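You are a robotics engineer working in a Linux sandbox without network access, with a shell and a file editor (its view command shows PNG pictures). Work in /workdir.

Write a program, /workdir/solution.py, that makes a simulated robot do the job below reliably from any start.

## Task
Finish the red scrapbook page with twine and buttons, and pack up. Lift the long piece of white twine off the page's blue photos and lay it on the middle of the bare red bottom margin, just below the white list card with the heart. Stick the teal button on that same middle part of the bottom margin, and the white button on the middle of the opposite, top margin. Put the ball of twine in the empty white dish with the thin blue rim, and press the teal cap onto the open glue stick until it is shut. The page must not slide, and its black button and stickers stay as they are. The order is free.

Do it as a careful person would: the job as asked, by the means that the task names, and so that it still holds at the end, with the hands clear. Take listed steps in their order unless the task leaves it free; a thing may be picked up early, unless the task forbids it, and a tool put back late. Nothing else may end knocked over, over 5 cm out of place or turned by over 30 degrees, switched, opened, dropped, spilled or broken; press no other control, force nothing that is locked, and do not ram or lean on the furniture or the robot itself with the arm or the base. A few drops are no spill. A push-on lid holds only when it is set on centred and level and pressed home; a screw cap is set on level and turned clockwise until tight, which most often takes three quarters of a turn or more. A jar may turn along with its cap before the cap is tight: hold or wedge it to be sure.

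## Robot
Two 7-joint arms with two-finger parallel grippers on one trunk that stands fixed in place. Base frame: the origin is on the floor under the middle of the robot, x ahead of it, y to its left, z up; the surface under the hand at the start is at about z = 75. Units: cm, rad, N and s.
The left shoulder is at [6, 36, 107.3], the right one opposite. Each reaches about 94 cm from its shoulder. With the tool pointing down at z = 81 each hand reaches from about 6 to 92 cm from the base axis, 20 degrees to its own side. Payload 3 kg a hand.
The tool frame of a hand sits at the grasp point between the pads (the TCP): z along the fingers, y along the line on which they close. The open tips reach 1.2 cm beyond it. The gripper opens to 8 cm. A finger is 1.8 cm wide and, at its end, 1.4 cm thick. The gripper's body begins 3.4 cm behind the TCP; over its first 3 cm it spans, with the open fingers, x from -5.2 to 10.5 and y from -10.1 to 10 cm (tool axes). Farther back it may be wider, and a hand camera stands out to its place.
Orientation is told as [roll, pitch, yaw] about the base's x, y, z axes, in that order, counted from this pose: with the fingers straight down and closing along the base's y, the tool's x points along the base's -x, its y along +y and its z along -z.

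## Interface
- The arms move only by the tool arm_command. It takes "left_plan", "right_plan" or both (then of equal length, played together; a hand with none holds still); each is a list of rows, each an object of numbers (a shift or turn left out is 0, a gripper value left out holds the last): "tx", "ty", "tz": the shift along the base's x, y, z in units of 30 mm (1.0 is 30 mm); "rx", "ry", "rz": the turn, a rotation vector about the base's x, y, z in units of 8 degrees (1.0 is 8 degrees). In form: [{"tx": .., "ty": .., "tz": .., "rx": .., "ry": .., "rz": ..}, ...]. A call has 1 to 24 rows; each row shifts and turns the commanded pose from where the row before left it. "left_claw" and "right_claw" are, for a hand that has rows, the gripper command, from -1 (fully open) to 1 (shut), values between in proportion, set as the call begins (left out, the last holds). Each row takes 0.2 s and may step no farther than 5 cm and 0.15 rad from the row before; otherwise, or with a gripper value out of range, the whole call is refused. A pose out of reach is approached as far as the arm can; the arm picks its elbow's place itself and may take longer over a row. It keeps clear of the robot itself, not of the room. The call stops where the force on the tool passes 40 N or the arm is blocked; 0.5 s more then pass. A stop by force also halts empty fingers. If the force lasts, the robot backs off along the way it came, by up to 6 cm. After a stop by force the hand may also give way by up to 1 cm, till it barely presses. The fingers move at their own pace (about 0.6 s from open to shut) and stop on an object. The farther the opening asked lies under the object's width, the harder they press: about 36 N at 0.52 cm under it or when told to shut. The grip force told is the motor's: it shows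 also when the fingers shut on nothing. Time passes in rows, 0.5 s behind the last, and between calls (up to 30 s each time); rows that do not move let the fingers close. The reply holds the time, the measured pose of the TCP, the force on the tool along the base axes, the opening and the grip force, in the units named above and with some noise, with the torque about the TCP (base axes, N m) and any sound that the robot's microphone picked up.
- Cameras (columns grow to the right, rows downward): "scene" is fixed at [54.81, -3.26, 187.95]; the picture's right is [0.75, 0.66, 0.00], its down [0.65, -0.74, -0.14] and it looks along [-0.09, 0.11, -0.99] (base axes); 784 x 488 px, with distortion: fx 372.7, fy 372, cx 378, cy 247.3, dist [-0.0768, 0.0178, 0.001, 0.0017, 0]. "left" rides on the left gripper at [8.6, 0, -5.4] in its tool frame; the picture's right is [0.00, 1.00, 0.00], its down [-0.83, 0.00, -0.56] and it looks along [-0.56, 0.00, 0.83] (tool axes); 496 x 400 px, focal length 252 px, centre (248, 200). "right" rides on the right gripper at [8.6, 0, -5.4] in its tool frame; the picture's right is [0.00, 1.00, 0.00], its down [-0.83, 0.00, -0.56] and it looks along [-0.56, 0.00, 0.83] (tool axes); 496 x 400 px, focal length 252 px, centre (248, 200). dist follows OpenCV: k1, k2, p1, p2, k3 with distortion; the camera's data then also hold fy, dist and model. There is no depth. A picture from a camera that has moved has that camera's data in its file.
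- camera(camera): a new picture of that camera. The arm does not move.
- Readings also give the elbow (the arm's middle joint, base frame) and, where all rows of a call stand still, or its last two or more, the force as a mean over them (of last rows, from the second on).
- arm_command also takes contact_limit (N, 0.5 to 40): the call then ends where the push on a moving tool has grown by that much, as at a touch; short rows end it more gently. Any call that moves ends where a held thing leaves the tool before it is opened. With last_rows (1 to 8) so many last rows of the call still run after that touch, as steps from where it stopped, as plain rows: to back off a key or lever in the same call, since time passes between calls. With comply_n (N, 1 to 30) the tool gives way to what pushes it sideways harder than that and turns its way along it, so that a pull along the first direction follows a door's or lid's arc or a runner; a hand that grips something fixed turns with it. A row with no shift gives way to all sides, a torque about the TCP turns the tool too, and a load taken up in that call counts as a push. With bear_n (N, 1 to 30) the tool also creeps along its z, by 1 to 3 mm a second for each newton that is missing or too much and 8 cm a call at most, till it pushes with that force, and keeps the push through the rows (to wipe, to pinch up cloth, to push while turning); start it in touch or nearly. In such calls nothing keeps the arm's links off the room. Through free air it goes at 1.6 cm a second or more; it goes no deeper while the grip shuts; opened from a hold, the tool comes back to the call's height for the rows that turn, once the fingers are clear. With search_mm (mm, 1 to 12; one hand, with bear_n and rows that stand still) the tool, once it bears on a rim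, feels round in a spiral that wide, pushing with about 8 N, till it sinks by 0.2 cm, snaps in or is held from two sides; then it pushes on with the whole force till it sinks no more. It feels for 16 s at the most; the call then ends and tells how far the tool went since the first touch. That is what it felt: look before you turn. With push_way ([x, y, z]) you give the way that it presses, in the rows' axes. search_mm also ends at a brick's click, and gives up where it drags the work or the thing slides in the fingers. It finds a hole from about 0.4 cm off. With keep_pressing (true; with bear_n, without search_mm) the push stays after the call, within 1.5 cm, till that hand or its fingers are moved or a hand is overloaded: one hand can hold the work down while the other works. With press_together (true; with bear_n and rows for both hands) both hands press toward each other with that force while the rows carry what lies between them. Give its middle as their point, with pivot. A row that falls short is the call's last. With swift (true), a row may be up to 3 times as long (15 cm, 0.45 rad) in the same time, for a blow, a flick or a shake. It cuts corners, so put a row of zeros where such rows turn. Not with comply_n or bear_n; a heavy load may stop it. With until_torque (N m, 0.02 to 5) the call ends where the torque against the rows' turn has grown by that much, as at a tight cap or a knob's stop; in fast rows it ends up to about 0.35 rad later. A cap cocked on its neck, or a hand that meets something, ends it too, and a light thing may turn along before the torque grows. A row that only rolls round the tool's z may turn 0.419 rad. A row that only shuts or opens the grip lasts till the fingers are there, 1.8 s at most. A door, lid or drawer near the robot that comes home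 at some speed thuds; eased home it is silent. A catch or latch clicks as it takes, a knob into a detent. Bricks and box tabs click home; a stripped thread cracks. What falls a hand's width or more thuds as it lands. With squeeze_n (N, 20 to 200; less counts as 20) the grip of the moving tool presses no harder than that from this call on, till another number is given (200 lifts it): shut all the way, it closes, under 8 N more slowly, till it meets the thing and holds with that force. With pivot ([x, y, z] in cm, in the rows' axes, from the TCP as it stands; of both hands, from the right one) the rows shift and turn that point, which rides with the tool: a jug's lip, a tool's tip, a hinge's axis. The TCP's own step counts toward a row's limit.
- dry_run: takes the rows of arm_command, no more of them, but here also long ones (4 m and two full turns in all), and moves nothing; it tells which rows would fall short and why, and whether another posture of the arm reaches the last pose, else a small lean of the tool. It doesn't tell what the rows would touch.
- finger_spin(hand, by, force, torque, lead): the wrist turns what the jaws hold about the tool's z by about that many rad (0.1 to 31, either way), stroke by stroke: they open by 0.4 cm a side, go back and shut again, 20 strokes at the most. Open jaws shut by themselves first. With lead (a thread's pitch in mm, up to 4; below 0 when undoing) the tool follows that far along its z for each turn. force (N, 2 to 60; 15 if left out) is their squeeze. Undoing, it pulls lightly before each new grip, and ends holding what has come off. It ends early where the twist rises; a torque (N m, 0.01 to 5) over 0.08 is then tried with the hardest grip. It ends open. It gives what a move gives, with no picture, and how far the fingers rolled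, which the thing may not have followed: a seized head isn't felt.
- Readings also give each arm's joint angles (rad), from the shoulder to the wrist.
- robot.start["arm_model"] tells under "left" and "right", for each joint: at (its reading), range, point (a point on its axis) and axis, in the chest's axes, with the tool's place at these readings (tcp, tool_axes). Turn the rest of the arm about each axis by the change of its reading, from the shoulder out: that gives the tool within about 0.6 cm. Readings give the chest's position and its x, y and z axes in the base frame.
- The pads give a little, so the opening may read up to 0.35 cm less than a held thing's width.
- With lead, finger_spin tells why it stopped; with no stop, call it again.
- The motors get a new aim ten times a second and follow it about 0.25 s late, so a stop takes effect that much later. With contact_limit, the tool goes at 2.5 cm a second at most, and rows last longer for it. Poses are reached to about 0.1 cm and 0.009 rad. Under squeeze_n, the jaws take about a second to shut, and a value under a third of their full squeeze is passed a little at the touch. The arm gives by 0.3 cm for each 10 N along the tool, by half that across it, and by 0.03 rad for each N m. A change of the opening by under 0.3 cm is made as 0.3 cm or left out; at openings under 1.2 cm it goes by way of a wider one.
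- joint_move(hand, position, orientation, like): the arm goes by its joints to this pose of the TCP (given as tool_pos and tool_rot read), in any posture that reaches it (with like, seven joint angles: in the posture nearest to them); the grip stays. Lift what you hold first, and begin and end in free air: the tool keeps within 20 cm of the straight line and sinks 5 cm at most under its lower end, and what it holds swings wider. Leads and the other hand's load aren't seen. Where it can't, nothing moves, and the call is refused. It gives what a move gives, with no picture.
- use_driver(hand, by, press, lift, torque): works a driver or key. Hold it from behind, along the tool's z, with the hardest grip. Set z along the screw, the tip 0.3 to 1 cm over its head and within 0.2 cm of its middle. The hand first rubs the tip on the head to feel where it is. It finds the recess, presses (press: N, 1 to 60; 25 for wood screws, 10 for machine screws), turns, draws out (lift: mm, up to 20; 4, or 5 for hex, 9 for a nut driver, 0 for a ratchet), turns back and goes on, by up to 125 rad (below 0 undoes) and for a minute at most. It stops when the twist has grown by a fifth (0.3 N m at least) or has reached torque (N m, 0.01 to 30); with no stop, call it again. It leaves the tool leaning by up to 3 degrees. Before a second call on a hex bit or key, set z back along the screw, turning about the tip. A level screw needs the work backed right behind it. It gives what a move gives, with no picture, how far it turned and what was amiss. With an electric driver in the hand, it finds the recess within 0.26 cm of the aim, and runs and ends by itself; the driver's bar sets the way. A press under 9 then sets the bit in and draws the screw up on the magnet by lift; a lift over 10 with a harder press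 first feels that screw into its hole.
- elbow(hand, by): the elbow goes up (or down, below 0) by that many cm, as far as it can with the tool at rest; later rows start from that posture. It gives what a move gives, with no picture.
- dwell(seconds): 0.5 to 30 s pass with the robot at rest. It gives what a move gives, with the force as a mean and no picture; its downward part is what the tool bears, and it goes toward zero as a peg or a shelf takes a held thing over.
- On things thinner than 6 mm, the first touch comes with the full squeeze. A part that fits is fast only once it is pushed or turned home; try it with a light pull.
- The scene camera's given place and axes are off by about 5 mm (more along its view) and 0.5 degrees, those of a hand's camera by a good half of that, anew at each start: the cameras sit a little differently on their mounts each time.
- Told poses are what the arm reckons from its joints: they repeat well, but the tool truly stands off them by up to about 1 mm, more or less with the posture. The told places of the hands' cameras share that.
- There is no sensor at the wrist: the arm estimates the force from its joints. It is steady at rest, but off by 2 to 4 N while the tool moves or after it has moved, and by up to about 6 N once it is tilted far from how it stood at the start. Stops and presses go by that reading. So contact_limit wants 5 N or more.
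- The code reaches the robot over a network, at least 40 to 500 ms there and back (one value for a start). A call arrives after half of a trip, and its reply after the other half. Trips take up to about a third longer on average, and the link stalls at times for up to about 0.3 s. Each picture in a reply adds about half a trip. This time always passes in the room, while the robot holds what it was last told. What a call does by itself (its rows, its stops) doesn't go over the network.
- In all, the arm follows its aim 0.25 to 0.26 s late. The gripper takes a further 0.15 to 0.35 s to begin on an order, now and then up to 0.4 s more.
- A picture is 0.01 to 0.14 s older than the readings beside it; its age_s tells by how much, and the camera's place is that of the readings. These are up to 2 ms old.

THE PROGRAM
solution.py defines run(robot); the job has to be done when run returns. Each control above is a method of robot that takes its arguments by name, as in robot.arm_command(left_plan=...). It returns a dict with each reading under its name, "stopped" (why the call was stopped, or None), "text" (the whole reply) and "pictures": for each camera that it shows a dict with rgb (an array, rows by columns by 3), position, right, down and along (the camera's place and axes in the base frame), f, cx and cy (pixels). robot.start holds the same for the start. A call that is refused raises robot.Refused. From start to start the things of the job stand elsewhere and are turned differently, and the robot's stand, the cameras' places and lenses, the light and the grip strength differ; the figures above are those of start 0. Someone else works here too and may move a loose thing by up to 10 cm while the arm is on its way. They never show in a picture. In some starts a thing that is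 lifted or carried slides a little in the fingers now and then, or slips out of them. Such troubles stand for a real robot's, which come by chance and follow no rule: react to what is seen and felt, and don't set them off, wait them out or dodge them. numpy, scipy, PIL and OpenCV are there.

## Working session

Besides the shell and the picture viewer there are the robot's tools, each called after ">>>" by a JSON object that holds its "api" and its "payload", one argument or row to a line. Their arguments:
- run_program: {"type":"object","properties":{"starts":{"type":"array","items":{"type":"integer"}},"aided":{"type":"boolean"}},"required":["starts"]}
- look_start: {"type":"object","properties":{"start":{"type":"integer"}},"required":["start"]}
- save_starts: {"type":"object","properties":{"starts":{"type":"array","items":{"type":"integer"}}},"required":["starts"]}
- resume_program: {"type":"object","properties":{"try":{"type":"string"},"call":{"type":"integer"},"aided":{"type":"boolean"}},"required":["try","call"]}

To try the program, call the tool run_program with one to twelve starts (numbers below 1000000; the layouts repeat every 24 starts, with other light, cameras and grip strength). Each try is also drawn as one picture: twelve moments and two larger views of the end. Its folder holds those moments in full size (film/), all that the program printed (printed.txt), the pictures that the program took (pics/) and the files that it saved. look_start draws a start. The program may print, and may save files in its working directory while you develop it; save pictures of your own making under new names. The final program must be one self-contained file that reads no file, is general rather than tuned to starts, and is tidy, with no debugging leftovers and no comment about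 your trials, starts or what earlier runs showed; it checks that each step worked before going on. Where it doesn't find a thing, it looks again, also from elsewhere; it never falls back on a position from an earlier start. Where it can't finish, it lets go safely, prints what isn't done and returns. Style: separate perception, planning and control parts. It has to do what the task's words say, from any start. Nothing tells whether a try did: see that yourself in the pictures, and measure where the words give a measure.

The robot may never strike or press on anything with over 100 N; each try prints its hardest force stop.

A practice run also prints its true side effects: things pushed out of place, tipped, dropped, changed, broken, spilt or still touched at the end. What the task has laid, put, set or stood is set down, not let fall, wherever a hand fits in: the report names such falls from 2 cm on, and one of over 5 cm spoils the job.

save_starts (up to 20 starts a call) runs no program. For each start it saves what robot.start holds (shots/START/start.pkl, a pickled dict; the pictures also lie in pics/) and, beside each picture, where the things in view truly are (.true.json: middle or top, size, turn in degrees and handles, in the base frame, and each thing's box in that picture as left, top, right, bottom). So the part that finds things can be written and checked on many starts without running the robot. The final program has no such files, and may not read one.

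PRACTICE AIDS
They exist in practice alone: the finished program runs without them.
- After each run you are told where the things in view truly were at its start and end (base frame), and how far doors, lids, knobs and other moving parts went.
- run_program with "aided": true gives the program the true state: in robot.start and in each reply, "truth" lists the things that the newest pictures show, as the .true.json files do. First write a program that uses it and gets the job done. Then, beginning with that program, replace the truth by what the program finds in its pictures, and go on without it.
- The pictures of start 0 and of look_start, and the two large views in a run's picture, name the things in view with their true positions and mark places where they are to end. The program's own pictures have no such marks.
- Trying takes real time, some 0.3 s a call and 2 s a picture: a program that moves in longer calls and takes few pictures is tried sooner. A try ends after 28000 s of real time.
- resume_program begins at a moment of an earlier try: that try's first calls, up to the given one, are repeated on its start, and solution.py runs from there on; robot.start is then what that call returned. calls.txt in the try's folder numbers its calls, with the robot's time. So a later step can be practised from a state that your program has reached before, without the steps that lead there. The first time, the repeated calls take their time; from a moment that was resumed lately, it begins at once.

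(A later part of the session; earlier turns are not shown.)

>>> {"api": "run_program", "payload": {
  "starts": [0],
  "aided": true
}}

```text
start 0: the program ran to its end; ended at 23 s after 24 calls; force stops 0; side effects: none; picture: runs/004_start0/film.png
truly, at the start (base frame, cm): long piece of twine middle [67.8, -3.1, 75.5]; page bottom margin top [56.8, 5.4, 75.0], turned -95.0 degrees; self-adhesive button middle [47.9, -3.6, 75.3], turned -9.0 degrees; page top margin top [82.5, -0.4, 75.0], turned -95.0 degrees; self-adhesive button middle [40.6, 12.3, 75.3], turned 81.0 degrees; ball of twine middle [43.7, 24.4, 78.3], turned 23.0 degrees; bead dish middle [40.9, 46.6, 76.2], turned -70.0 degrees; glue stick middle [37.7, -15.9, 79.1], turned -59.0 degrees; self-adhesive button middle [67.0, -28.5, 75.3], turned -90.0 degrees; self-adhesive button middle [67.5, -33.5, 75.3], turned -65.0 degrees; card middle [76.0, -33.0, 75.0], turned -86.0 degrees; glue stick cap middle [42.0, -24.0, 76.7], turned -90.0 degrees; ticket booth sticker middle [68.3, -8.1, 75.6], turned -90.0 degrees; brown tape roll middle [68.7, 28.6, 75.3], turned -90.0 degrees; paper film frame middle [63.2, 35.6, 75.3], its own corners [[61.7, 36.1, 75.2], [62.1, 34.4, 75.2], [64.6, 35.1, 75.3], [64.2, 36.9, 75.3]], 100% lying open; film strip paper middle [59.3, 33.9, 75.0], its own corners [[56.6, 34.8, 75.0], [57.7, 31.6, 75.0], [62.0, 33.1, 75.0], [61.0, 36.3, 75.0]], 100% lying open
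truly, at the end (base frame, cm): long piece of twine middle [67.8, -3.1, 75.5]; page bottom margin top [56.8, 5.4, 75.0], turned -95.0 degrees; self-adhesive button middle [47.9, -3.6, 75.3], turned -9.0 degrees; page top margin top [82.5, -0.4, 75.0], turned -95.0 degrees; self-adhesive button middle [40.6, 12.3, 75.3], turned 81.0 degrees; ball of twine middle [43.7, 24.4, 78.3], turned 23.0 degrees; bead dish middle [40.9, 46.6, 76.2], turned -70.0 degrees; glue stick middle [37.7, -15.9, 79.1], turned -59.0 degrees; glue stick cap middle [42.0, -24.0, 76.7], turned -90.0 degrees; self-adhesive button middle [62.1, 7.5, 75.4], turned -70.0 degrees; short piece of twine middle [64.1, 8.7, 75.3]; heart sticker middle [65.3, 5.0, 75.2], turned -90.0 degrees; self-adhesive button middle [67.0, -28.5, 75.3], turned -90.0 degrees; film strip paper middle [59.3, 33.9, 75.0], its own corners [[56.6, 34.8, 75.0], [57.7, 31.6, 75.0], [62.0, 33.1, 75.0], [61.0, 36.3, 75.0]], 100% lying open; self-adhesive button middle [67.5, -33.5, 75.3], turned -65.0 degrees; paper camera middle [59.3, 36.2, 75.2], its own corners [[57.5, 38.4, 75.2], [56.4, 35.8, 75.2], [61.1, 33.9, 75.2], [62.2, 36.5, 75.3]], 100% lying open
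] None [] 22.7 1.366096019744873
[{'name': 'long piece of twine', 'centre': [67.8, -3.1, 75.5], 'corners': [[76.3, -4.2, 75.5], [76.3, -4.2, 75.5], [63.8, -0.9, 75.5], [64.7, -5.5, 75.5]], 'top_z': 75.5}, {'name': 'page bottom margin', 'top': [56.8, 5.4, 75.0], 'size': [11.0, 4.4], 'yaw': -95.0}, {'name': 'self-adhesive button', 'centre': [47.9, -3.6, 75.3], 'size': [3.0, 3.0, 0.6], 'yaw': -9.0, 'tilt': 0, 'foot_top_z': [75.0, 75.5]}, {'name': 'page top margin', 'top': [82.5, -0.4, 75.0], 'size': [12.0, 3.2], 'yaw': -95.0}, {'name': 'self-adhesive button', 'centre': [40.6, 12.3, 75.3], 'size': [2.3, 2.3, 0.6], 'yaw': 81.0, 'tilt': 0, 'foot_top_z': [75.0, 75.5]}, {'name': 'ball of twine', 'centre': [43.7, 24.4, 78.3], 'size': [7.2, 7.2, 6.6], 'yaw': 23.0, 'tilt': 0, 'foot_top_z': [75.0, 81.6]}, {'name': 'bead dish', 'centre': [40.9, 46.6, 76.2], 'size': [11.0, 11.0, 2.4], 'yaw': -70.0, 'tilt': 0, 'foot_top_z': [75.0, 77.4]}, {'name': 'glue stick', 'centre': [37.7, -15.9, 79.1], 'size': [2.5, 2.5, 8.2], 'yaw': -59.0, 'tilt': 0, 'foot_top_z': [75.0, 83.2]}, {'name': 'glue stick cap', 'centre': [42.0, -24.0, 76.7], 'size': [2.5, 2.5, 3.5], 'yaw': -90.0, 'tilt': 0, 'foot_top_z': [75.0, 78.5]}, {'name': 'self-adhesive button', 'centre': [62.1, 7.5, 75.4], 'size': [2.3, 2.3, 0.5], 'yaw': -70.0, 'tilt': 0, 'foot_top_z': [75.2, 75.7]}, {'name': 'short piece of twine', 'centre': [64.1, 8.7, 75.3], 'corners': [[65.9, 5.2, 75.3], [64.1, 13.6, 75.3], [63.4, 12.7, 75.3], [65.1, 5.1, 75.3]], 'top_z': 75.3}, {'name': 'heart sticker', 'centre': [65.3, 5.0, 75.2], 'size': [2.7, 2.5, 0.0], 'yaw': -90.0, 'tilt': 0, 'foot_top_z': [75.2, 75.2]}, {'name': 'self-adhesive button', 'centre': [67.0, -28.5, 75.3], 'size': [2.5, 2.5, 0.6], 'yaw': -90.0, 'tilt': 0, 'foot_top_z': [75.0, 75.5]}, {'name':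 'film strip paper', 'centre': [59.3, 33.9, 75.0], 'corners': [[62.0, 33.1, 75.0], [61.0, 36.3, 75.0], [56.6, 34.8, 75.0], [57.7, 31.6, 75.0]], 'top_z': 75.0, 'own_corners': [[56.6, 34.8, 75.0], [57.7, 31.6, 75.0], [62.0, 33.1, 75.0], [61.0, 36.3, 75.0]], 'lies_open': 1.0}, {'name': 'self-adhesive button', 'centre': [67.5, -33.5, 75.3], 'size': [2.8, 2.8, 0.6], 'yaw': -65.0, 'tilt': 0, 'foot_top_z': [75.0, 75.5]}, {'name': 'paper camera', 'centre': [59.3, 36.2, 75.2], 'corners': [[62.2, 36.5, 75.3], [57.5, 38.4, 75.2], [56.4, 35.8, 75.2], [61.1, 33.9, 75.2]], 'top_z': 75.3, 'own_corners': [[57.5, 38.4, 75.2], [56.4, 35.8, 75.2], [61.1, 33.9, 75.2], [62.2, 36.5, 75.3]], 'lies_open': 1.0}]
```

```bash
cd /workdir && ls runs/004_start0 runs/004_start0/* && cut -c1-400 runs/004_start0/printed.txt | head -80; cat runs/004_start0/calls.txt | cut -c1-200 | head
```

```text
runs/004_start0/calls.txt
runs/004_start0/film.png
runs/004_start0/printed.txt
runs/004_start0/solution.py

runs/004_start0:
calls.txt
film
film.png
pics
printed.txt
solution.py

runs/004_start0/film:
00_0s.png
01_6s.png
02_6s.png
03_11s.png
04_11s.png
05_18s.png
06_18s.png
07_23s.png
08_23s.png
09_23s.png
10_23s.png
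11_23s.png

runs/004_start0/pics:
000_left.json
000_left.png
000_right.json
000_right.png
000_scene.json
000_scene.png
003_right.json
003_right.png
006_right.json
006_right.png
008_right.json
008_right.png
010_right.json
010_right.png
013_right.json
013_right.png
016_right.json
016_right.png
018_right.json
018_right.png
021_left.json
021_left.png
023_left.json
023_left.png
027_left.json
027_left.png
028_scene.json
028_scene.png
['Refused', 'start']
[{'name': 'long piece of twine', 'centre': [67.8, -3.1, 75.5], 'corners': [[76.3, -4.2, 75.5], [76.3, -4.2, 75.5], [63.8, -0.9, 75.5], [64.7, -5.5, 75.5]], 'top_z': 75.5}, {'name': 'page bottom margin', 'top': [56.8, 5.4, 75.0], 'size': [11.0, 4.4], 'yaw': -95.0}, {'name': 'self-adhesive button', 'centre': [47.9, -3.6, 75.3], 'size': [3.0, 3.0, 0.6], 'yaw': -9.0, 'tilt': 0, 'foot_top_z': [75.0, 75
left (45, 45, 105) (0, 0, 0) -> [44.97, 45.03, 104.91] [-0.002, -0.002, -0.002] None [] 2.0 3.2446248531341553
clock: 2.0
left_tool_pos: [44.97, 45.03, 104.91]
left_tool_rot: [-0.002, -0.002, -0.002]
left_wrist_force: [0.5, -0.2, -0.2]
left_moment: [0.07, -0.02, 0.08]
left_grip_width: 8.0
left_grasp_force: 0.0
left_joint angles: [-0.08, -0.433, -0.143, 2.571, -0.068, 0.998, -0.175]
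left_elbow: [0.11, 36.7, 139.4]
right_tool_pos: [61.86, -25.49, 101.61]
right_tool_rot: [0.0, 0.0, -0.002]
right_wrist_force: [0.6, 0.5, 0.6]
right_moment: [-0.01, 0.09, 0.06]
right_grip_width: 8.0
right_grasp_force: 0.0
right_joint angles: [0.103, 0.119, 0.084, 2.068, -0.01, 0.956, 0.195]
right_elbow: [17.69, -34.1, 137.71]
left joints allow a turn about the tool's z of: [4.189, -3.142]
chest position: [0.02, 0.01, 107.31]
chest axes: [[1.0, 0.0001, -0.0002], [-0.0001, 1.0, 0.0], [0.0002, 0.0, 1.0]]
['stopped', 'text', 'clock', 'left_tool_pos', 'left_tool_rot', 'left_wrist_force', 'left_moment', 'left_grip_width', 'left_grasp_force', 'left_joint angles', 'left_elbow', 'right_tool_pos', 'right_tool_rot', 'right_wrist_force', 'right_moment', 'right_grip_width', 'right_grasp_force', 'right_joint angles', 'right_elbow', "left joints allow a turn about the tool's z of", 'chest position', 'chest ax
right (62, 0, 100) (0, 0.6, 0) -> [62.01, 0.06, 99.98] [0.001, 0.595, 0.002] None [] 4.2 2.0863473415374756
taken
['stopped', 'text', 'taken', 'truth', 'pictures']
right (66, -3, 88) (0, 0.6, 0) -> [65.91, -3.11, 87.97] [-0.002, 0.606, 0.0] None [] 5.9 1.7500007152557373
right (72, -3, 82) (0, 0, 0) -> [72.06, -3.03, 82.14] [0.002, 0.003, -0.005] None [] 7.7 1.5638165473937988
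right (60, 5, 85) (0, 0, 0) -> [60.01, 5.04, 84.88] [0.003, -0.004, 0.004] None [] 9.5 1.5146183967590332
right (48, -3.6, 82) (0, 0, 0) -> [47.97, -3.64, 82.05] [0.005, -0.005, 0.004] None [] 11.1 1.4625108242034912
right (48, -3.6, 92) (0, 0, 0) -> [48.0, -3.61, 92.02] [-0.005, 0.007, -0.005] None [] 12.5 2.105663537979126
right (37.7, -15.9, 90) (0, 0, 0) -> [37.71, -15.89, 89.97] [0.002, 0.0, 0.004] None [] 14.3 1.7523910999298096
right (42, -24, 90) (0, 0, 0) -> [41.97, -23.95, 90.0] [0.002, 0.002, -0.002] None [] 15.8 1.327216625213623
left (41, 46.6, 86) (0, 0, 0) -> [40.98, 46.63, 86.11] [0.0, -0.002, 0.0] None [] 17.6 2.2400338649749756
left (43.7, 24.4, 90) (0, 0, 0) -> [43.71, 24.31, 89.84] [0.003, 0.0, 0.002] None [] 19.6 2.123918056488037
left (40.6, 12.3, 90) (0, 0, 0) -> [40.53, 12.39, 90.09] [0.003, 0.0, 0.002] None [] 21.2 1.4816219806671143
left (40.6, 12.3, 82) (0, 0, 0) -> [40.6, 12.25, 81.94] [-0.005, 0.003, -0.005] None [] 22.7 1.366096019744873
[{'name': 'long piece of twine', 'centre': [67.8, -3.1, 75.5], 'corners': [[76.3, -4.2, 75.5], [76.3, -4.2, 75.5], [63.8, -0.9, 75.5], [64.7, -5.5, 75.5]], 'top_z': 75.5}, {'name': 'page bottom margin', 'top': [56.8, 5.4, 75.0], 'size': [11.0, 4.4], 'yaw': -95.0}, {'name': 'self-adhesive button', 'centre': [47.9, -3.6, 75.3], 'size': [3.0, 3.0, 0.6], 'yaw': -9.0, 'tilt': 0, 'foot_top_z': [75.0, 75
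1 2.0 s arm_command
2 4.2 s arm_command
3 4.3 s camera
4 5.9 s arm_command
5 6.0 s camera
6 7.7 s arm_command
7 7.8 s camera
8 9.5 s arm_command
9 9.6 s camera
10 11.1 s arm_command
```

```bash
cd /workdir && cat > dev_sheet.py <<'E'
import sys,cv2,numpy as np,os
def sheet(files,out,cols=3,scale=1.0,flip=False):
    ims=[]
    for f in files:
        im=cv2.imread(f)
        if flip: im=im[::-1].copy()
        im=cv2.resize(im,None,fx=scale,fy=scale,interpolation=cv2.INTER_CUBIC if scale>1 else cv2.INTER_AREA)
        cv2.putText(im,os.path.basename(f)[:-4],(5,16),0,0.5,(0,200,255),1,cv2.LINE_AA)
        ims.append(im)
    h=max(i.shape[0] for i in ims); w=max(i.shape[1] for i in ims)
    rows=(len(ims)+cols-1)//cols
    M=np.zeros((rows*h,cols*w,3),np.uint8)
    for k,im in enumerate(ims):
        M[(k//cols)*h:(k//cols)*h+im.shape[0],(k%cols)*w:(k%cols)*w+im.shape[1]]=im
    cv2.imwrite(out,M)
if __name__=='__main__':
    sheet(sys.argv[4:],sys.argv[1],int(sys.argv[2]),float(sys.argv[3]))
E
cd runs/004_start0/pics && python3 /workdir/dev_sheet.py /workdir/view/a.png 2 1.6 003_right.png 006_right.png 008_right.png 010_right.png; python3 /workdir/dev_sheet.py /workdir/view/b.png 3 1 013_right.png 016_right.png 018_right.png 021_left.png 023_left.png 027_left.png
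```

```text
(no output)
```

View /workdir/view/a.png

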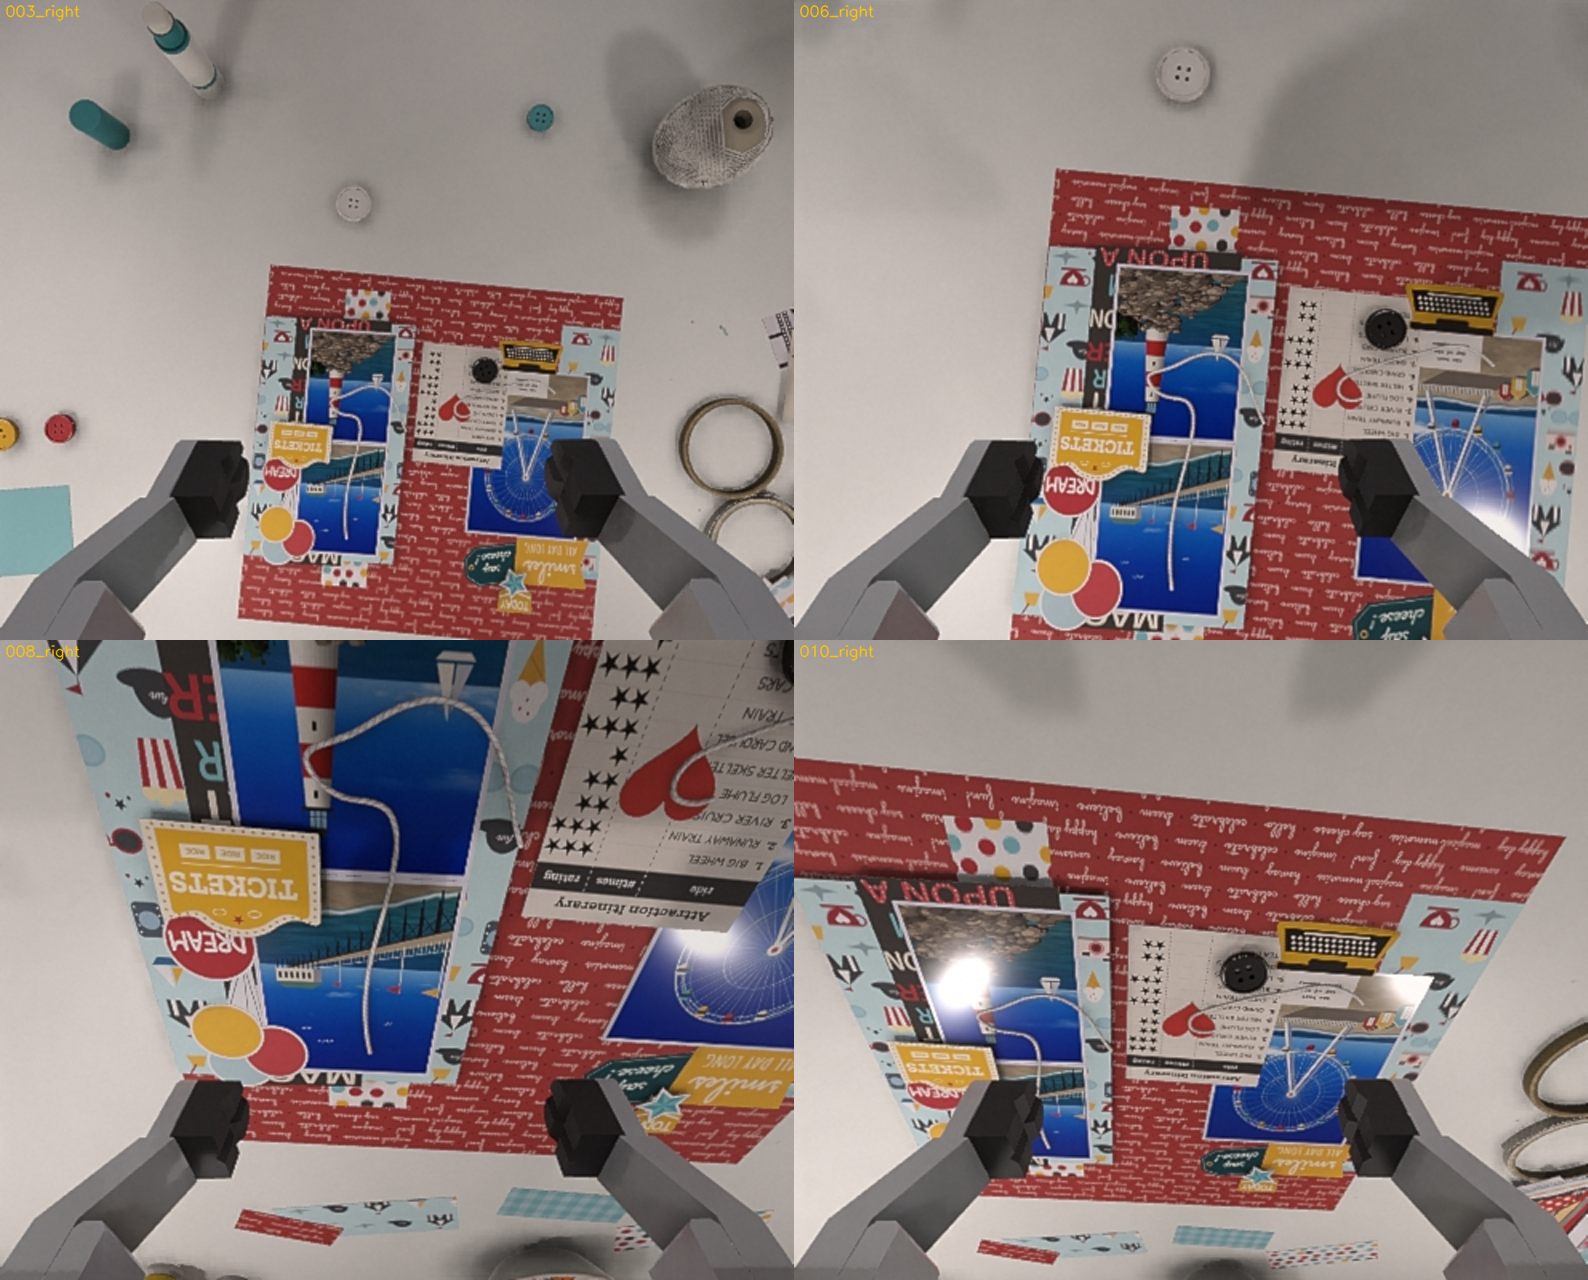

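View /workdir/view/b.png

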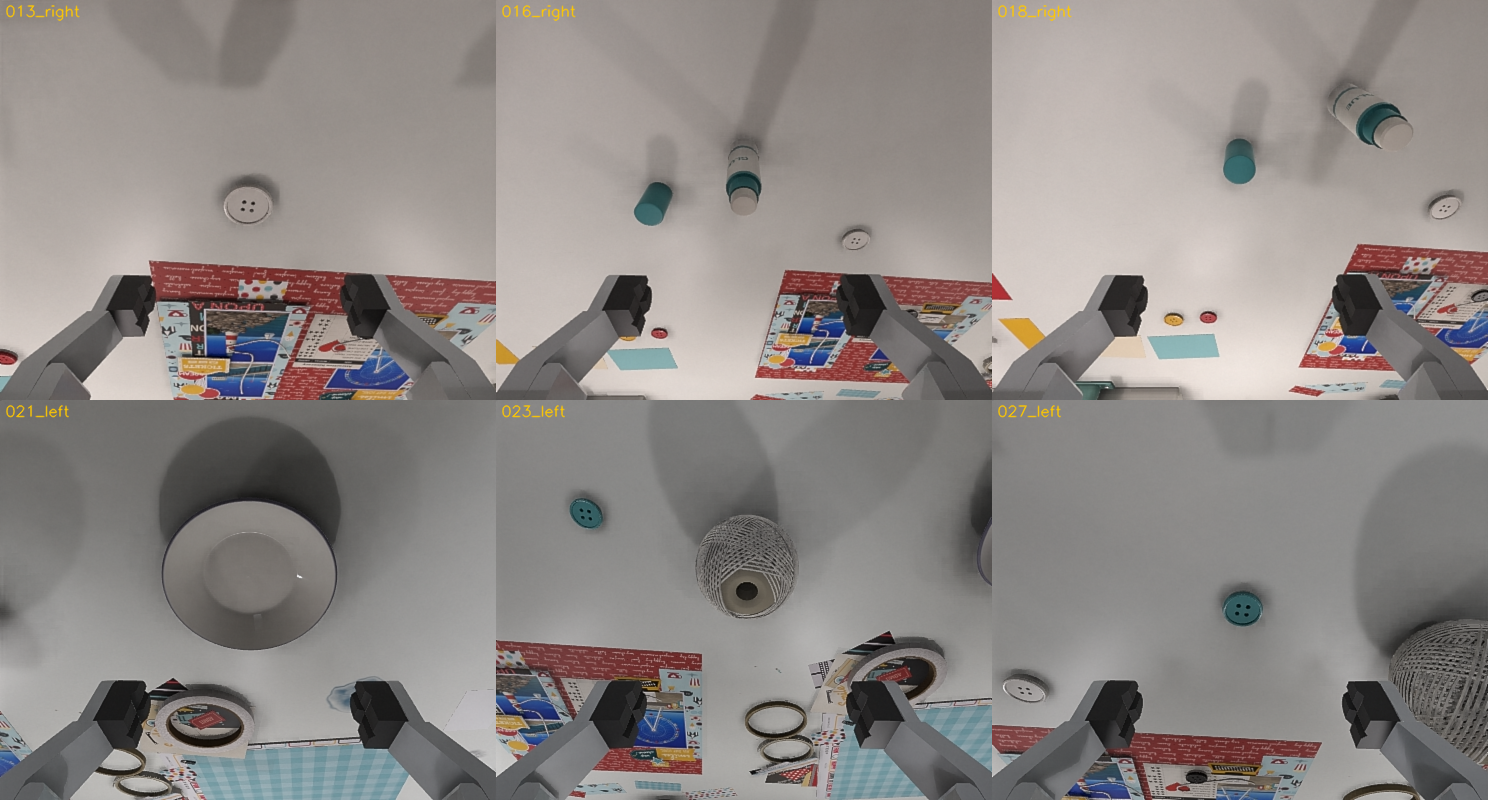

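```bash
cd /workdir && cat > dev_base.py <<'E'
import numpy as np, time, pickle
from scipy.spatial.transform import Rotation as Rot
np.set_printoptions(precision=3,suppress=True,linewidth=200)
class B:
    def __init__(s,robot):
        s.robot=robot; s.r=robot.start; s.n=0
    def pose(s,h):
        return np.array(s.r[h+'_tool_pos']),Rot.from_euler('xyz',s.r[h+'_tool_rot'])
    def rows(s,h,p,R=None,step=4,ang=0.14,w=None):
        p0,R0=s.pose(h)
        if R is None: R=R0
        if not isinstance(R,Rot): R=Rot.from_euler('xyz',R)
        d=np.array(p)-p0
        if w is None: w=(R*R0.inv()).as_rotvec()
        n=int(max(np.ceil(np.linalg.norm(d)/step),np.ceil(np.linalg.norm(w)/ang),1))
        row=dict(zip(['tx','ty','tz'],map(float,d/n/3))); row.update(zip(['rx','ry','rz'],map(float,np.degrees(w)/n/8)))
        return [row]*n
    def move(s,h,p,R=None,step=4,w=None,**kw):
        rows=s.rows(h,p,R,step,w=w)
        while rows:
            s.r=s.robot.arm_command(**{h+'_plan':rows[:24]},**kw); rows=rows[24:]
            if s.r['stopped']: break
        s.say(h,'move %s'%np.array(p))
    def say(s,h,m):
        r=s.r
        print(h,m,'->',r[h+'_tool_pos'],r[h+'_tool_rot'],'F',r[h+'_wrist_force'],'w',r[h+'_grip_width'],r[h+'_grasp_force'],'stop',r['stopped'],'t',r['clock'],[k+':'+str(r[k]) for k in r if 'sound' in k or 'heard' in k])
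    def grip(s,h,width,n=1,**kw):
        s.r=s.robot.arm_command(**{h+'_plan':[{}]*n,h+'_claw':float(1-width/4)},**kw); s.say(h,'grip %s'%width)
    def cam(s,c,show=()):
        r=s.robot.camera(camera=c)
        for t in r.get('truth',[]):
            if any(k in t['name'] for k in show): print('   T',t)
        return r
E
cat dev_base.py > solution.py; cat >> solution.py <<'E'
def run(robot):
    b=B(robot)
    r=robot.dry_run(right_plan=b.rows('right',(82.5,-0.4,76.3),(0,0,0),step=400)); print(r)
    r=robot.dry_run(right_plan=b.rows('right',(70,-0.4,76.3),(0,0,0),step=400)); print(r)
    for i in range(4):
        b.r=robot.arm_command(right_plan=[{}]); b.say('right','zero')
    # look at left hand with right camera
    b.move('left',(45,10,95),(0,0,0))
    b.move('right',(45,-22,100),(0,0,0))
    Rz=lambda a:Rot.from_euler('z',a); Ry=lambda a:Rot.from_euler('y',a)
    b.move('right',(45,-12,98),Rz(np.pi/2)*Ry(-0.9))
    b.cam('right')
    b.move('left',(45,10,95),(0,0,np.pi/2))
    b.cam('right')
    b.move('left',(45,10,95),(0,0,0))
    b.grip('left',0)
    b.cam('right'); b.cam('left')
    b.move('left',(45,12,95),(0,0,-np.pi/2))
    b.cam('right')
    b.move('left',(45,40,105),(0,0,0))
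    b.move('right',(45,-15,105),(0,0,0))
    b.move('right',(32,0,90),(0,0,0))
    for wdt in (8,3,0):
        b.grip('right',wdt)
        b.move('right',(32,0,77.5),(0,0,0))
        b.move('right',(32,0,75),(0,0,0),step=0.2,contact_limit=5); print(b.r['text'])
        b.r=robot.dwell(seconds=1); b.say('right','dwell')
        b.move('right',(32,0,80),(0,0,0))
    b.grip('right',3.5)
    for t in (0.3,0.5,0.6,0.7,0.8):
        b.move('right',(32,0,80),(0,t,0))
        b.move('right',(32,0,78),(0,t,0))
        b.move('right',(32,0,75),(0,t,0),step=0.2,contact_limit=5)
        b.r=robot.dwell(seconds=1); b.say('right','dwell')
        print(b.r['right_moment'])
        b.move('right',(32,0,80),(0,t,0))
E
```

```text
(no output)
```

>>> {"api": "run_program", "payload": {
  "starts": [0]
}}

```text
start 0: the program ran to its end; ended at 93 s after 62 calls; force stops 1, the hardest at 40 N; side effects: none; picture: runs/005_start0/film.png
truly, at the start (base frame, cm): long piece of twine middle [67.8, -3.1, 75.5]; page bottom margin top [56.8, 5.4, 75.0], turned -95.0 degrees; self-adhesive button middle [47.9, -3.6, 75.3], turned -9.0 degrees; page top margin top [82.5, -0.4, 75.0], turned -95.0 degrees; self-adhesive button middle [40.6, 12.3, 75.3], turned 81.0 degrees; ball of twine middle [43.7, 24.4, 78.3], turned 23.0 degrees; bead dish middle [40.9, 46.6, 76.2], turned -70.0 degrees; glue stick middle [37.7, -15.9, 79.1], turned -59.0 degrees; self-adhesive button middle [67.0, -28.5, 75.3], turned -90.0 degrees; self-adhesive button middle [67.5, -33.5, 75.3], turned -65.0 degrees; card middle [76.0, -33.0, 75.0], turned -86.0 degrees; glue stick cap middle [42.0, -24.0, 76.7], turned -90.0 degrees; ticket booth sticker middle [68.3, -8.1,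 75.6], turned -90.0 degrees; brown tape roll middle [68.7, 28.6, 75.3], turned -90.0 degrees; paper film frame middle [63.2, 35.6, 75.3], its own corners [[61.7, 36.1, 75.2], [62.1, 34.4, 75.2], [64.6, 35.1, 75.3], [64.2, 36.9, 75.3]], 100% lying open; film strip paper middle [59.3, 33.9, 75.0], its own corners [[56.6, 34.8, 75.0], [57.7, 31.6, 75.0], [62.0, 33.1, 75.0], [61.0, 36.3, 75.0]], 100% lying open
truly, at the end (base frame, cm): long piece of twine middle [67.8, -3.1, 75.5]; page bottom margin top [56.8, 5.4, 75.0], turned -95.0 degrees; self-adhesive button middle [47.9, -3.6, 75.3], turned -9.0 degrees; page top margin top [82.5, -0.4, 75.0], turned -95.0 degrees; self-adhesive button middle [40.6, 12.3, 75.3], turned 81.0 degrees; ball of twine middle [43.7, 24.4, 78.3], turned 23.0 degrees; bead dish middle [40.9, 46.6, 76.2], turned -70.0 degrees; glue stick middle [37.7, -15.9, 79.1], turned -59.0 degrees; glue stick cap middle [42.0, -24.0, 76.7], turned -90.0 degrees; self-adhesive button middle [62.1, 7.5, 75.4], turned -70.0 degrees; black paper offcut middle [56.6, 38.6, 75.0], its own corners [[52.5, 39.2, 75.0], [55.8, 35.1, 75.0], [60.4, 37.5, 75.0], [57.6, 42.7, 75.0]], 100% lying open; white tape roll middle [59.5, 41.8, 75.7], turned -90.0 degrees; starry paper card middle [58.8, 42.6, 75.1], its own corners [[56.7, 46.1, 75.1], [56.3, 38.6, 75.1], [61.0, 39.1, 75.2], [61.2, 46.6, 75.2]], 100% lying open; seat ticket middle [59.2, 41.1, 75.2], its own corners [[58.0, 43.3, 75.2], [58.6, 38.6, 75.2], [60.2, 38.9, 75.2], [60.1, 43.6, 75.2]], 100% lying open; paper ticket middle [59.5, 41.9, 75.2], its own corners [[57.6, 42.7, 75.2], [59.6, 39.7, 75.2], [61.4, 41.0, 75.3], [59.4, 44.0, 75.2]], 100% lying open; paper camera middle [59.3, 36.2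, 75.2], its own corners [[57.5, 38.4, 75.2], [56.4, 35.8, 75.2], [61.1, 33.9, 75.2], [62.2, 36.5, 75.3]], 100% lying open
> [32.02, -0.01, 76.47] [-0.002, 0.497, 0.0] F [-0.6, -1.1, 1.6] w 3.5 0.0 stop None t 71.7 []
[-0.02, -0.01, -0.2]
right move [32  0 80] -> [31.91, -0.03, 79.95] [0.0, 0.497, 0.001] F [-0.2, 0.4, -0.1] w 3.5 0.1 stop None t 72.6 []
right move [32  0 80] -> [32.05, 0.06, 80.11] [-0.002, 0.6, 0.002] F [-0.5, -0.5, 1.0] w 3.5 0.1 stop None t 73.6 []
right move [32  0 78] -> [31.97, -0.02, 77.96] [-0.002, 0.602, -0.002] F [0.6, -1.4, 2.2] w 3.5 0.0 stop None t 74.5 []
right move [32  0 75] -> [32.0, -0.05, 76.49] [-0.002, 0.604, -0.007] F [-0.2, -1.4, 2.2] w 3.5 0.0 stop stopped in row 10 (right hand): the force on the tool changed by as much as was asked; the commanded pose now lies on the row's line, as far along as the tool got t 77.0 []
right dwell -> [32.01, -0.05, 76.49] [-0.002, 0.604, -0.007] F [0.1, -1.1, 1.6] w 3.5 0.1 stop None t 78.7 []
[-0.04, 0.01, -0.04]
right move [32  0 80] -> [31.95, -0.03, 80.03] [0.005, 0.595, 0.005] F [-0.2, 0.2, -0.1] w 3.5 0.1 stop None t 79.5 []
right move [32  0 80] -> [31.98, 0.06, 79.98] [0.007, 0.7, 0.007] F [-0.1, 0.1, 0.4] w 3.5 0.1 stop None t 80.3 []
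right move [32  0 78] -> [32.07, 0.05, 78.03] [-0.008, 0.704, -0.013] F [0.2, -0.8, 1.8] w 3.5 0.0 stop None t 81.3 []
right move [32  0 75] -> [32.0, 0.02, 76.5] [0.0, 0.702, 0.004] F [-1.0, 0.1, 2.0] w 3.5 0.0 stop stopped in row 10 (right hand): the force on the tool changed by as much as was asked; the commanded pose now lies on the row's line, as far along as the tool got t 83.9 []
right dwell -> [32.01, 0.02, 76.5] [0.0, 0.702, 0.004] F [-0.9, 0.0, 2.2] w 3.5 0.0 stop None t 85.5 []
[-0.15, -0.18, 0.06]
right move [32  0 80] -> [32.03, -0.09, 79.94] [0.0, 0.7, 0.002] F [-0.4, -0.7, 0.8] w 3.5 0.0 stop None t 86.4 []
right move [32  0 80] -> [32.01, 0.04, 80.03] [0.002, 0.796, 0.0] F [0.0, -1.2, 1.8] w 3.5 0.0 stop None t 87.3 []
right move [32  0 78] -> [31.96, 0.03, 78.03] [-0.007, 0.803, -0.005] F [0.4, -1.4, 1.9] w 3.5 0.1 stop None t 88.2 []
right move [32  0 75] -> [31.98, 0.02, 76.47] [-0.006, 0.803, -0.005] F [-0.5, -0.8, 2.5] w 3.5 0.0 stop stopped in row 10 (right hand): the force on the tool changed by as much as was asked; the commanded pose now lies on the row's line, as far along as the tool got t 90.8 []
right dwell -> [31.99, 0.02, 76.47] [-0.007, 0.803, -0.007] F [-0.6, -1.0, 2.3] w 3.5 0.0 stop None t 92.5 []
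[-0.06, -0.2, 0.06]
right move [32  0 80] -> [32.0, -0.02, 79.97] [0.004, 0.796, 0.0] F [0.5, -1.0, 0.8] w 3.5 0.1 stop None t 93.3 []
```

```bash
cd /workdir && cut -c1-420 runs/005_start0/printed.txt | grep -v -E "^(left|right)_|^chest|^clock" | head -66; cd runs/005_start0/pics; ls *.png; python3 /workdir/dev_sheet.py /workdir/view/a.png 3 1 $(ls *.png | grep -v 000_)
```

```text
{'stopped': None, 'text': 'right hand would fall short: row 1 (row 1: the arm is stretched; short by 5.5 cm and 0.0 rad; no clear posture reaches the last pose from here)', 'right hand would fall short': 'row 1 (row 1: the arm is stretched; short by 5.5 cm and 0.0 rad; no clear posture reaches the last pose from here)', 'pictures': {}}
{'stopped': None, 'text': 'every row is in reach', 'every row is in reach': '', 'pictures': {}}
right zero -> [61.84, -25.48, 101.63] [0.0, 0.0, -0.002] F [0.1, -0.4, 0.2] w 8.0 0.0 stop None t 1.0 []
right zero -> [61.84, -25.47, 101.64] [0.0, 0.0, -0.002] F [0.0, -0.3, 0.1] w 8.0 0.0 stop None t 1.9 []
right zero -> [61.84, -25.48, 101.64] [0.0, 0.0, -0.002] F [0.1, -0.6, 0.1] w 8.0 0.0 stop None t 2.7 []
right zero -> [61.84, -25.47, 101.64] [0.0, 0.0, -0.002] F [0.3, -0.3, 0.2] w 8.0 0.1 stop None t 3.5 []
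left move [45 10 95] -> [44.97, 10.01, 95.01] [0.0, -0.002, 0.0] F [0.1, -0.4, 1.5] w 8.0 0.0 stop None t 5.7 []
right move [ 45 -22 100] -> [45.01, -21.99, 99.99] [0.0, 0.0, -0.002] F [1.2, -1.9, -0.1] w 8.0 0.1 stop None t 8.1 []
right move [ 45 -12  98] -> [44.97, -11.99, 98.02] [0.002, -0.899, 1.569] F [-0.7, -2.0, 0.4] w 8.0 0.0 stop None t 12.1 []
left move [45 10 95] -> [45.02, 10.02, 94.99] [-0.002, -0.002, 1.574] F [0.9, -2.0, -0.7] w 8.0 0.0 stop None t 16.9 []
left move [45 10 95] -> [45.02, 9.97, 94.97] [0.002, 0.003, -0.007] F [-0.5, -0.7, 0.6] w 8.0 0.1 stop None t 20.2 []
left grip 0 -> [45.0, 9.98, 95.0] [0.002, 0.002, -0.003] F [-0.1, -0.7, 0.5] w 0.0 27.2 stop None t 21.8 []
left move [45 12 95] -> [44.99, 12.0, 95.01] [0.0, 0.0, -1.572] F [0.9, -1.1, -1.1] w 0.0 27.2 stop None t 25.4 []
left move [ 45  40 105] -> [44.98, 40.03, 105.01] [0.0, 0.0, 0.0] F [-0.7, -1.4, 0.6] w 0.0 26.5 stop None t 28.6 []
right move [ 45 -15 105] -> [44.95, -14.98, 105.08] [-0.004, 0.0, 0.004] F [0.1, 0.6, -0.6] w 8.0 0.1 stop None t 31.9 []
right move [32  0 90] -> [32.09, -0.04, 89.98] [0.005, 0.0, -0.002] F [-0.2, 0.5, -0.9] w 8.0 0.0 stop None t 34.6 []
right grip 8 -> [32.09, -0.04, 89.99] [0.005, 0.0, -0.002] F [-0.1, 0.5, -0.8] w 8.0 0.0 stop None t 35.5 []
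right move [32.   0.  77.5] -> [31.98, 0.04, 77.57] [0.0, 0.003, -0.002] F [0.6, 0.1, 0.9] w 8.0 0.0 stop None t 36.9 []
right move [32  0 75] -> [32.05, 0.04, 76.2] [0.002, 0.003, -0.002] F [0.6, -0.4, -0.8] w 8.0 0.1 stop stopped in row 9 (right hand): the force on the tool changed by as much as was asked; the commanded pose now lies on the row's line, as far along as the tool got t 39.4 []
right joints allow a turn about the tool's z of: [1.92, -5.411]
stopped in row 9 (right hand): the force on the tool changed by as much as was asked; the commanded pose now lies on the row's line, as far along as the tool got
right dwell -> [32.05, 0.05, 76.2] [0.0, 0.003, -0.002] F [0.7, -0.5, -0.8] w 8.0 0.1 stop None t 41.0 []
right move [32  0 80] -> [31.96, 0.01, 79.96] [-0.005, -0.002, 0.007] F [1.1, 0.1, -0.2] w 8.0 0.0 stop None t 42.6 []
right grip 3 -> [31.96, 0.01, 79.96] [-0.005, -0.002, 0.007] F [0.8, 0.2, -0.2] w 3.04 0.0 stop None t 44.3 []
right move [32.   0.  77.5] -> [31.95, 0.04, 77.56] [0.007, -0.003, -0.002] F [0.3, -0.8, 0.6] w 3.04 0.0 stop None t 45.1 []
right move [32  0 75] -> [31.99, 0.06, 76.21] [0.0, 0.003, -0.002] F [-1.2, -1.1, 3.3] w 3.04 0.1 stop stopped in row 9 (right hand): the force on the tool passed its limit at 40 N (the readings are from after the stop); the commanded pose is now the measured one t 47.4 []
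right joints allow a turn about the tool's z of: [1.92, -5.411]
stops so far: 1, the hardest at 40 N
stopped in row 9 (right hand): the force on the tool passed its limit at 40 N (the readings are from after the stop); the commanded pose is now the measured one
right dwell -> [31.99, 0.06, 76.22] [0.0, 0.003, -0.002] F [-0.4, 0.3, 0.7] w 3.04 0.1 stop None t 49.0 []
right move [32  0 80] -> [32.01, -0.03, 79.91] [0.002, 0.002, -0.002] F [0.6, -0.6, -1.3] w 3.04 0.0 stop None t 49.8 []
right grip 0 -> [31.91, -0.06, 79.96] [0.002, 0.003, -0.002] F [0.7, -0.3, -0.3] w 0.0 26.1 stop None t 51.1 []
right move [32.   0.  77.5] -> [32.06, -0.03, 77.49] [-0.005, -0.003, 0.0] F [1.1, 1.0, 1.0] w 0.0 26.1 stop None t 51.9 []
right move [32  0 75] -> [32.08, -0.02, 76.21] [0.002, 0.002, 0.0] F [1.5, -0.8, 0.5] w 0.0 25.5 stop stopped in row 9 (right hand): the force on the tool changed by as much as was asked; the commanded pose now lies on the row's line, as far along as the tool got t 54.3 []
right joints allow a turn about the tool's z of: [1.92, -5.411]
stops so far: 1, the hardest at 40 N
stopped in row 9 (right hand): the force on the tool changed by as much as was asked; the commanded pose now lies on the row's line, as far along as the tool got
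right dwell -> [32.08, -0.02, 76.21] [0.002, 0.002, 0.0] F [1.3, -0.6, 0.2] w 0.0 25.4 stop None t 55.9 []
right move [32  0 80] -> [31.95, 0.06, 79.94] [0.002, 0.002, -0.002] F [-0.5, -1.5, -0.6] w 0.0 25.7 stop None t 56.9 []
right grip 3.5 -> [31.98, 0.05, 80.02] [-0.003, -0.005, -0.002] F [1.2, -0.8, -0.7] w 3.5 0.1 stop None t 58.1 []
right move [32  0 80] -> [32.01, -0.05, 79.93] [0.002, 0.298, 0.005] F [0.2, -0.8, 0.6] w 3.5 0.0 stop None t 59.3 []
right move [32  0 78] -> [31.98, 0.06, 78.0] [0.0, 0.307, -0.002] F [0.4, -1.2, 0.9] w 3.5 0.0 stop None t 60.3 []
right move [32  0 75] -> [31.96, 0.05, 76.44] [0.005, 0.3, 0.001] F [0.4, -0.6, 2.0] w 3.5 0.0 stop stopped in row 10 (right hand): the force on the tool changed by as much as was asked; the commanded pose now lies on the row's line, as far along as the tool got t 63.0 []
right dwell -> [31.97, 0.05, 76.44] [0.005, 0.3, 0.001] F [0.3, -0.5, 2.1] w 3.5 0.2 stop None t 64.6 []
[-0.04, 0.05, -0.01]
right move [32  0 80] -> [32.06, -0.08, 79.98] [0.0, 0.293, -0.002] F [1.2, 0.4, 0.1] w 3.5 0.1 stop None t 65.5 []
right move [32  0 80] -> [32.01, 0.14, 80.07] [0.0, 0.51, 0.002] F [-0.9, -1.8, 0.1] w 3.5 0.0 stop None t 66.6 []
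right move [32  0 78] -> [32.0, -0.08, 77.93] [-0.002, 0.497, 0.0] F [0.5, 0.2, 1.6] w 3.5 0.0 stop None t 67.6 []
right move [32  0 75] -> [32.02, -0.01, 76.47] [-0.002, 0.497, 0.0] F [-0.5, -1.1, 1.8] w 3.5 0.1 stop stopped in row 9 (right hand): the force on the tool changed by as much as was asked; the commanded pose now lies on the row's line, as far along as the tool got t 70.1 []
right dwell -> [32.02, -0.01, 76.47] [-0.002, 0.497, 0.0] F [-0.6, -1.1, 1.6] w 3.5 0.0 stop None t 71.7 []
[-0.02, -0.01, -0.2]
right move [32  0 80] -> [31.91, -0.03, 79.95] [0.0, 0.497, 0.001] F [-0.2, 0.4, -0.1] w 3.5 0.1 stop None t 72.6 []
right move [32  0 80] -> [32.05, 0.06, 80.11] [-0.002, 0.6, 0.002] F [-0.5, -0.5, 1.0] w 3.5 0.1 stop None t 73.6 []
right move [32  0 78] -> [31.97, -0.02, 77.96] [-0.002, 0.602, -0.002] F [0.6, -1.4, 2.2] w 3.5 0.0 stop None t 74.5 []
right move [32  0 75] -> [32.0, -0.05, 76.49] [-0.002, 0.604, -0.007] F [-0.2, -1.4, 2.2] w 3.5 0.0 stop stopped in row 10 (right hand): the force on the tool changed by as much as was asked; the commanded pose now lies on the row's line, as far along as the tool got t 77.0 []
right dwell -> [32.01, -0.05, 76.49] [-0.002, 0.604, -0.007] F [0.1, -1.1, 1.6] w 3.5 0.1 stop None t 78.7 []
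[-0.04, 0.01, -0.04]
right move [32  0 80] -> [31.95, -0.03, 80.03] [0.005, 0.595, 0.005] F [-0.2, 0.2, -0.1] w 3.5 0.1 stop None t 79.5 []
right move [32  0 80] -> [31.98, 0.06, 79.98] [0.007, 0.7, 0.007] F [-0.1, 0.1, 0.4] w 3.5 0.1 stop None t 80.3 []
right move [32  0 78] -> [32.07, 0.05, 78.03] [-0.008, 0.704, -0.013] F [0.2, -0.8, 1.8] w 3.5 0.0 stop None t 81.3 []
right move [32  0 75] -> [32.0, 0.02, 76.5] [0.0, 0.702, 0.004] F [-1.0, 0.1, 2.0] w 3.5 0.0 stop stopped in row 10 (right hand): the force on the tool changed by as much as was asked; the commanded pose now lies on the row's line, as far along as the tool got t 83.9 []
right dwell -> [32.01, 0.02, 76.5] [0.0, 0.702, 0.004] F [-0.9, 0.0, 2.2] w 3.5 0.0 stop None t 85.5 []
[-0.15, -0.18, 0.06]
right move [32  0 80] -> [32.03, -0.09, 79.94] [0.0, 0.7, 0.002] F [-0.4, -0.7, 0.8] w 3.5 0.0 stop None t 86.4 []
right move [32  0 80] -> [32.01, 0.04, 80.03] [0.002, 0.796, 0.0] F [0.0, -1.2, 1.8] w 3.5 0.0 stop None t 87.3 []
right move [32  0 78] -> [31.96, 0.03, 78.03] [-0.007, 0.803, -0.005] F [0.4, -1.4, 1.9] w 3.5 0.1 stop None t 88.2 []
000_left.png
000_right.png
000_scene.png
012_right.png
014_right.png
018_right.png
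019_left.png
022_right.png
```

View /workdir/view/a.png

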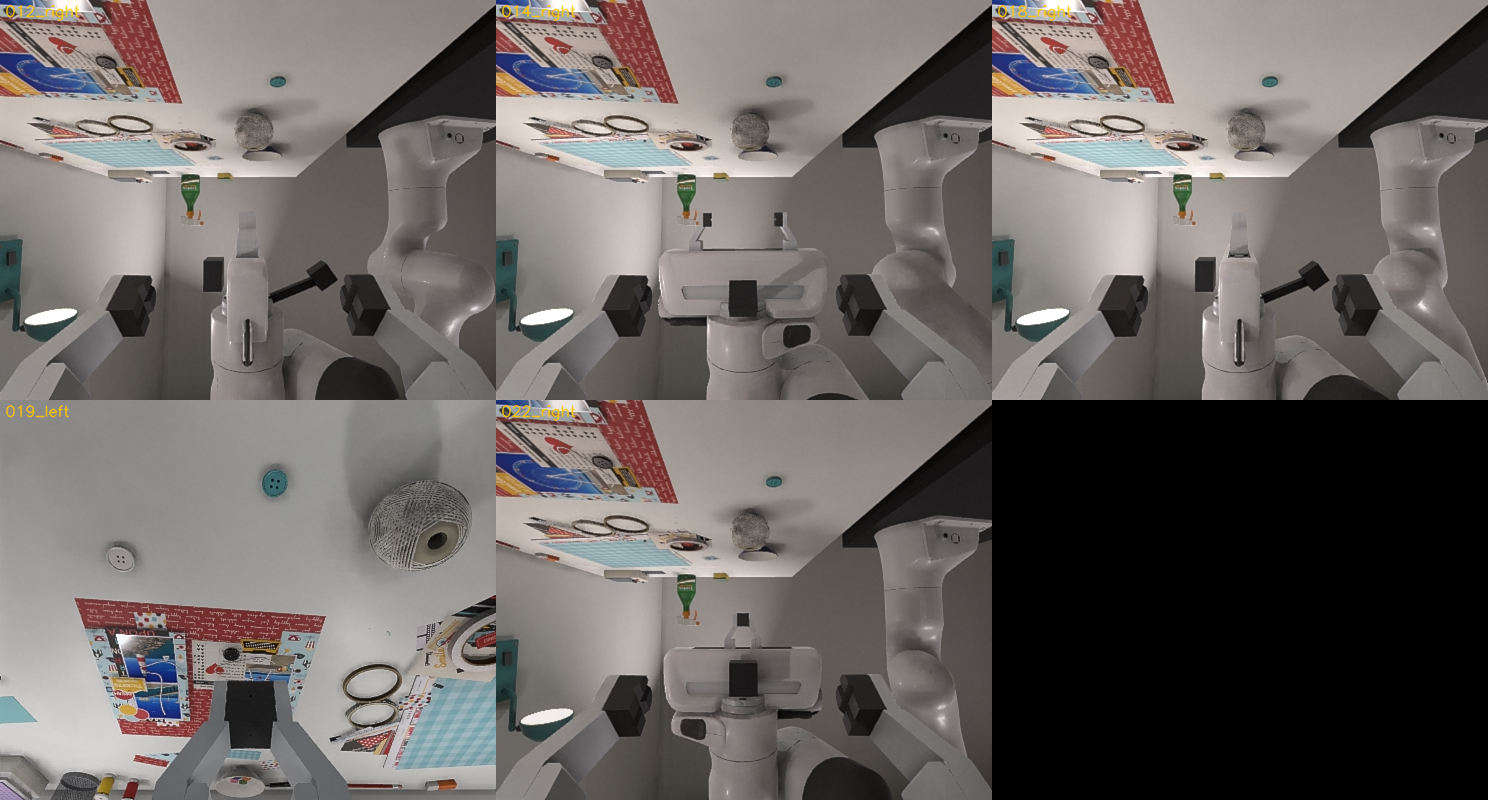

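```bash
cd /workdir && cat > dev_cam.py <<'E'
import json,cv2,numpy as np
def load(path):
    d=json.load(open(path+'.json')); d['rgb']=cv2.imread(path+'.png')[...,::-1].copy()
    for k in ('position','right','down','along'): d[k]=np.array(d[k],float)
    return d
def project(c,P):
    Q=np.asarray(P,float)-c['position']
    x=Q@c['right'];y=Q@c['down'];z=Q@c['along']
    x=x/z;y=y/z
    if 'dist' in c:
        k1,k2,p1,p2,k3=c['dist']; r2=x*x+y*y; g=1+k1*r2+k2*r2*r2+k3*r2**3
        x,y=x*g+2*p1*x*y+p2*(r2+2*x*x),y*g+p1*(r2+2*y*y)+2*p2*x*y
    return np.stack([c['f']*x+c['cx'],c.get('fy',c['f'])*y+c['cy']],-1)
def plane(c,o,u,v,nu,nv,res):
    a,b=np.meshgrid(np.arange(nu)/res,np.arange(nv)/res)
    P=np.array(o)+a[...,None]*np.array(u)+b[...,None]*np.array(v)
    uv=project(c,P).astype(np.float32)
    return cv2.remap(c['rgb'],uv[...,0],uv[...,1],cv2.INTER_CUBIC)
def grid(im,res,x0,y0,sx,sy,step=1):
    im=im.copy(); ov=im.copy()
    for i in range(0,int(im.shape[1]/res)+1,step):
        cv2.line(ov,(int(i*res),0),(int(i*res),im.shape[0]),(0,255,0),1)
    for i in range(0,int(im.shape[0]/res)+1,step):
        cv2.line(ov,(0,int(i*res)),(im.shape[1],int(i*res)),(0,255,0),1)
    im=cv2.addWeighted(im,.75,ov,.25,0)
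    for i in range(0,int(im.shape[1]/res)+1,max(2,step)): cv2.putText(im,'%g'%(x0+sx*i),(int(i*res)+2,12),0,0.4,(255,255,0),1)
    for i in range(0,int(im.shape[0]/res)+1,max(2,step)): cv2.putText(im,'%g'%(y0+sy*i),(2,int(i*res)-2),0,0.4,(255,255,0),1)
    return im
E
python3 - <<'E'
from dev_cam import *
c=load('runs/005_start0/pics/018_right')
res=25
a=grid(plane(c,(45+10,10,95+18),(-1,0,0),(0,0,-1),24*res,22*res,res),res,-10,18,1,-1)
c=load('runs/005_start0/pics/014_right')
b=grid(plane(c,(45+13,8,95+18),(-1,0,0),(0,0,-1),26*res,22*res,res),res,-13,18,1,-1)
cv2.imwrite('view/a.png',np.hstack([a,b])[...,::-1])
c=load('runs/004_start0/pics/003_right')
res=26
a=grid(plane(c,(86,22,75),(0,-1,0),(-1,0,0),38*res,35*res,res),res,22,86,-1,-1,2)
cv2.imwrite('view/b.png',a[...,::-1])
E
```

```text
(no output)
```

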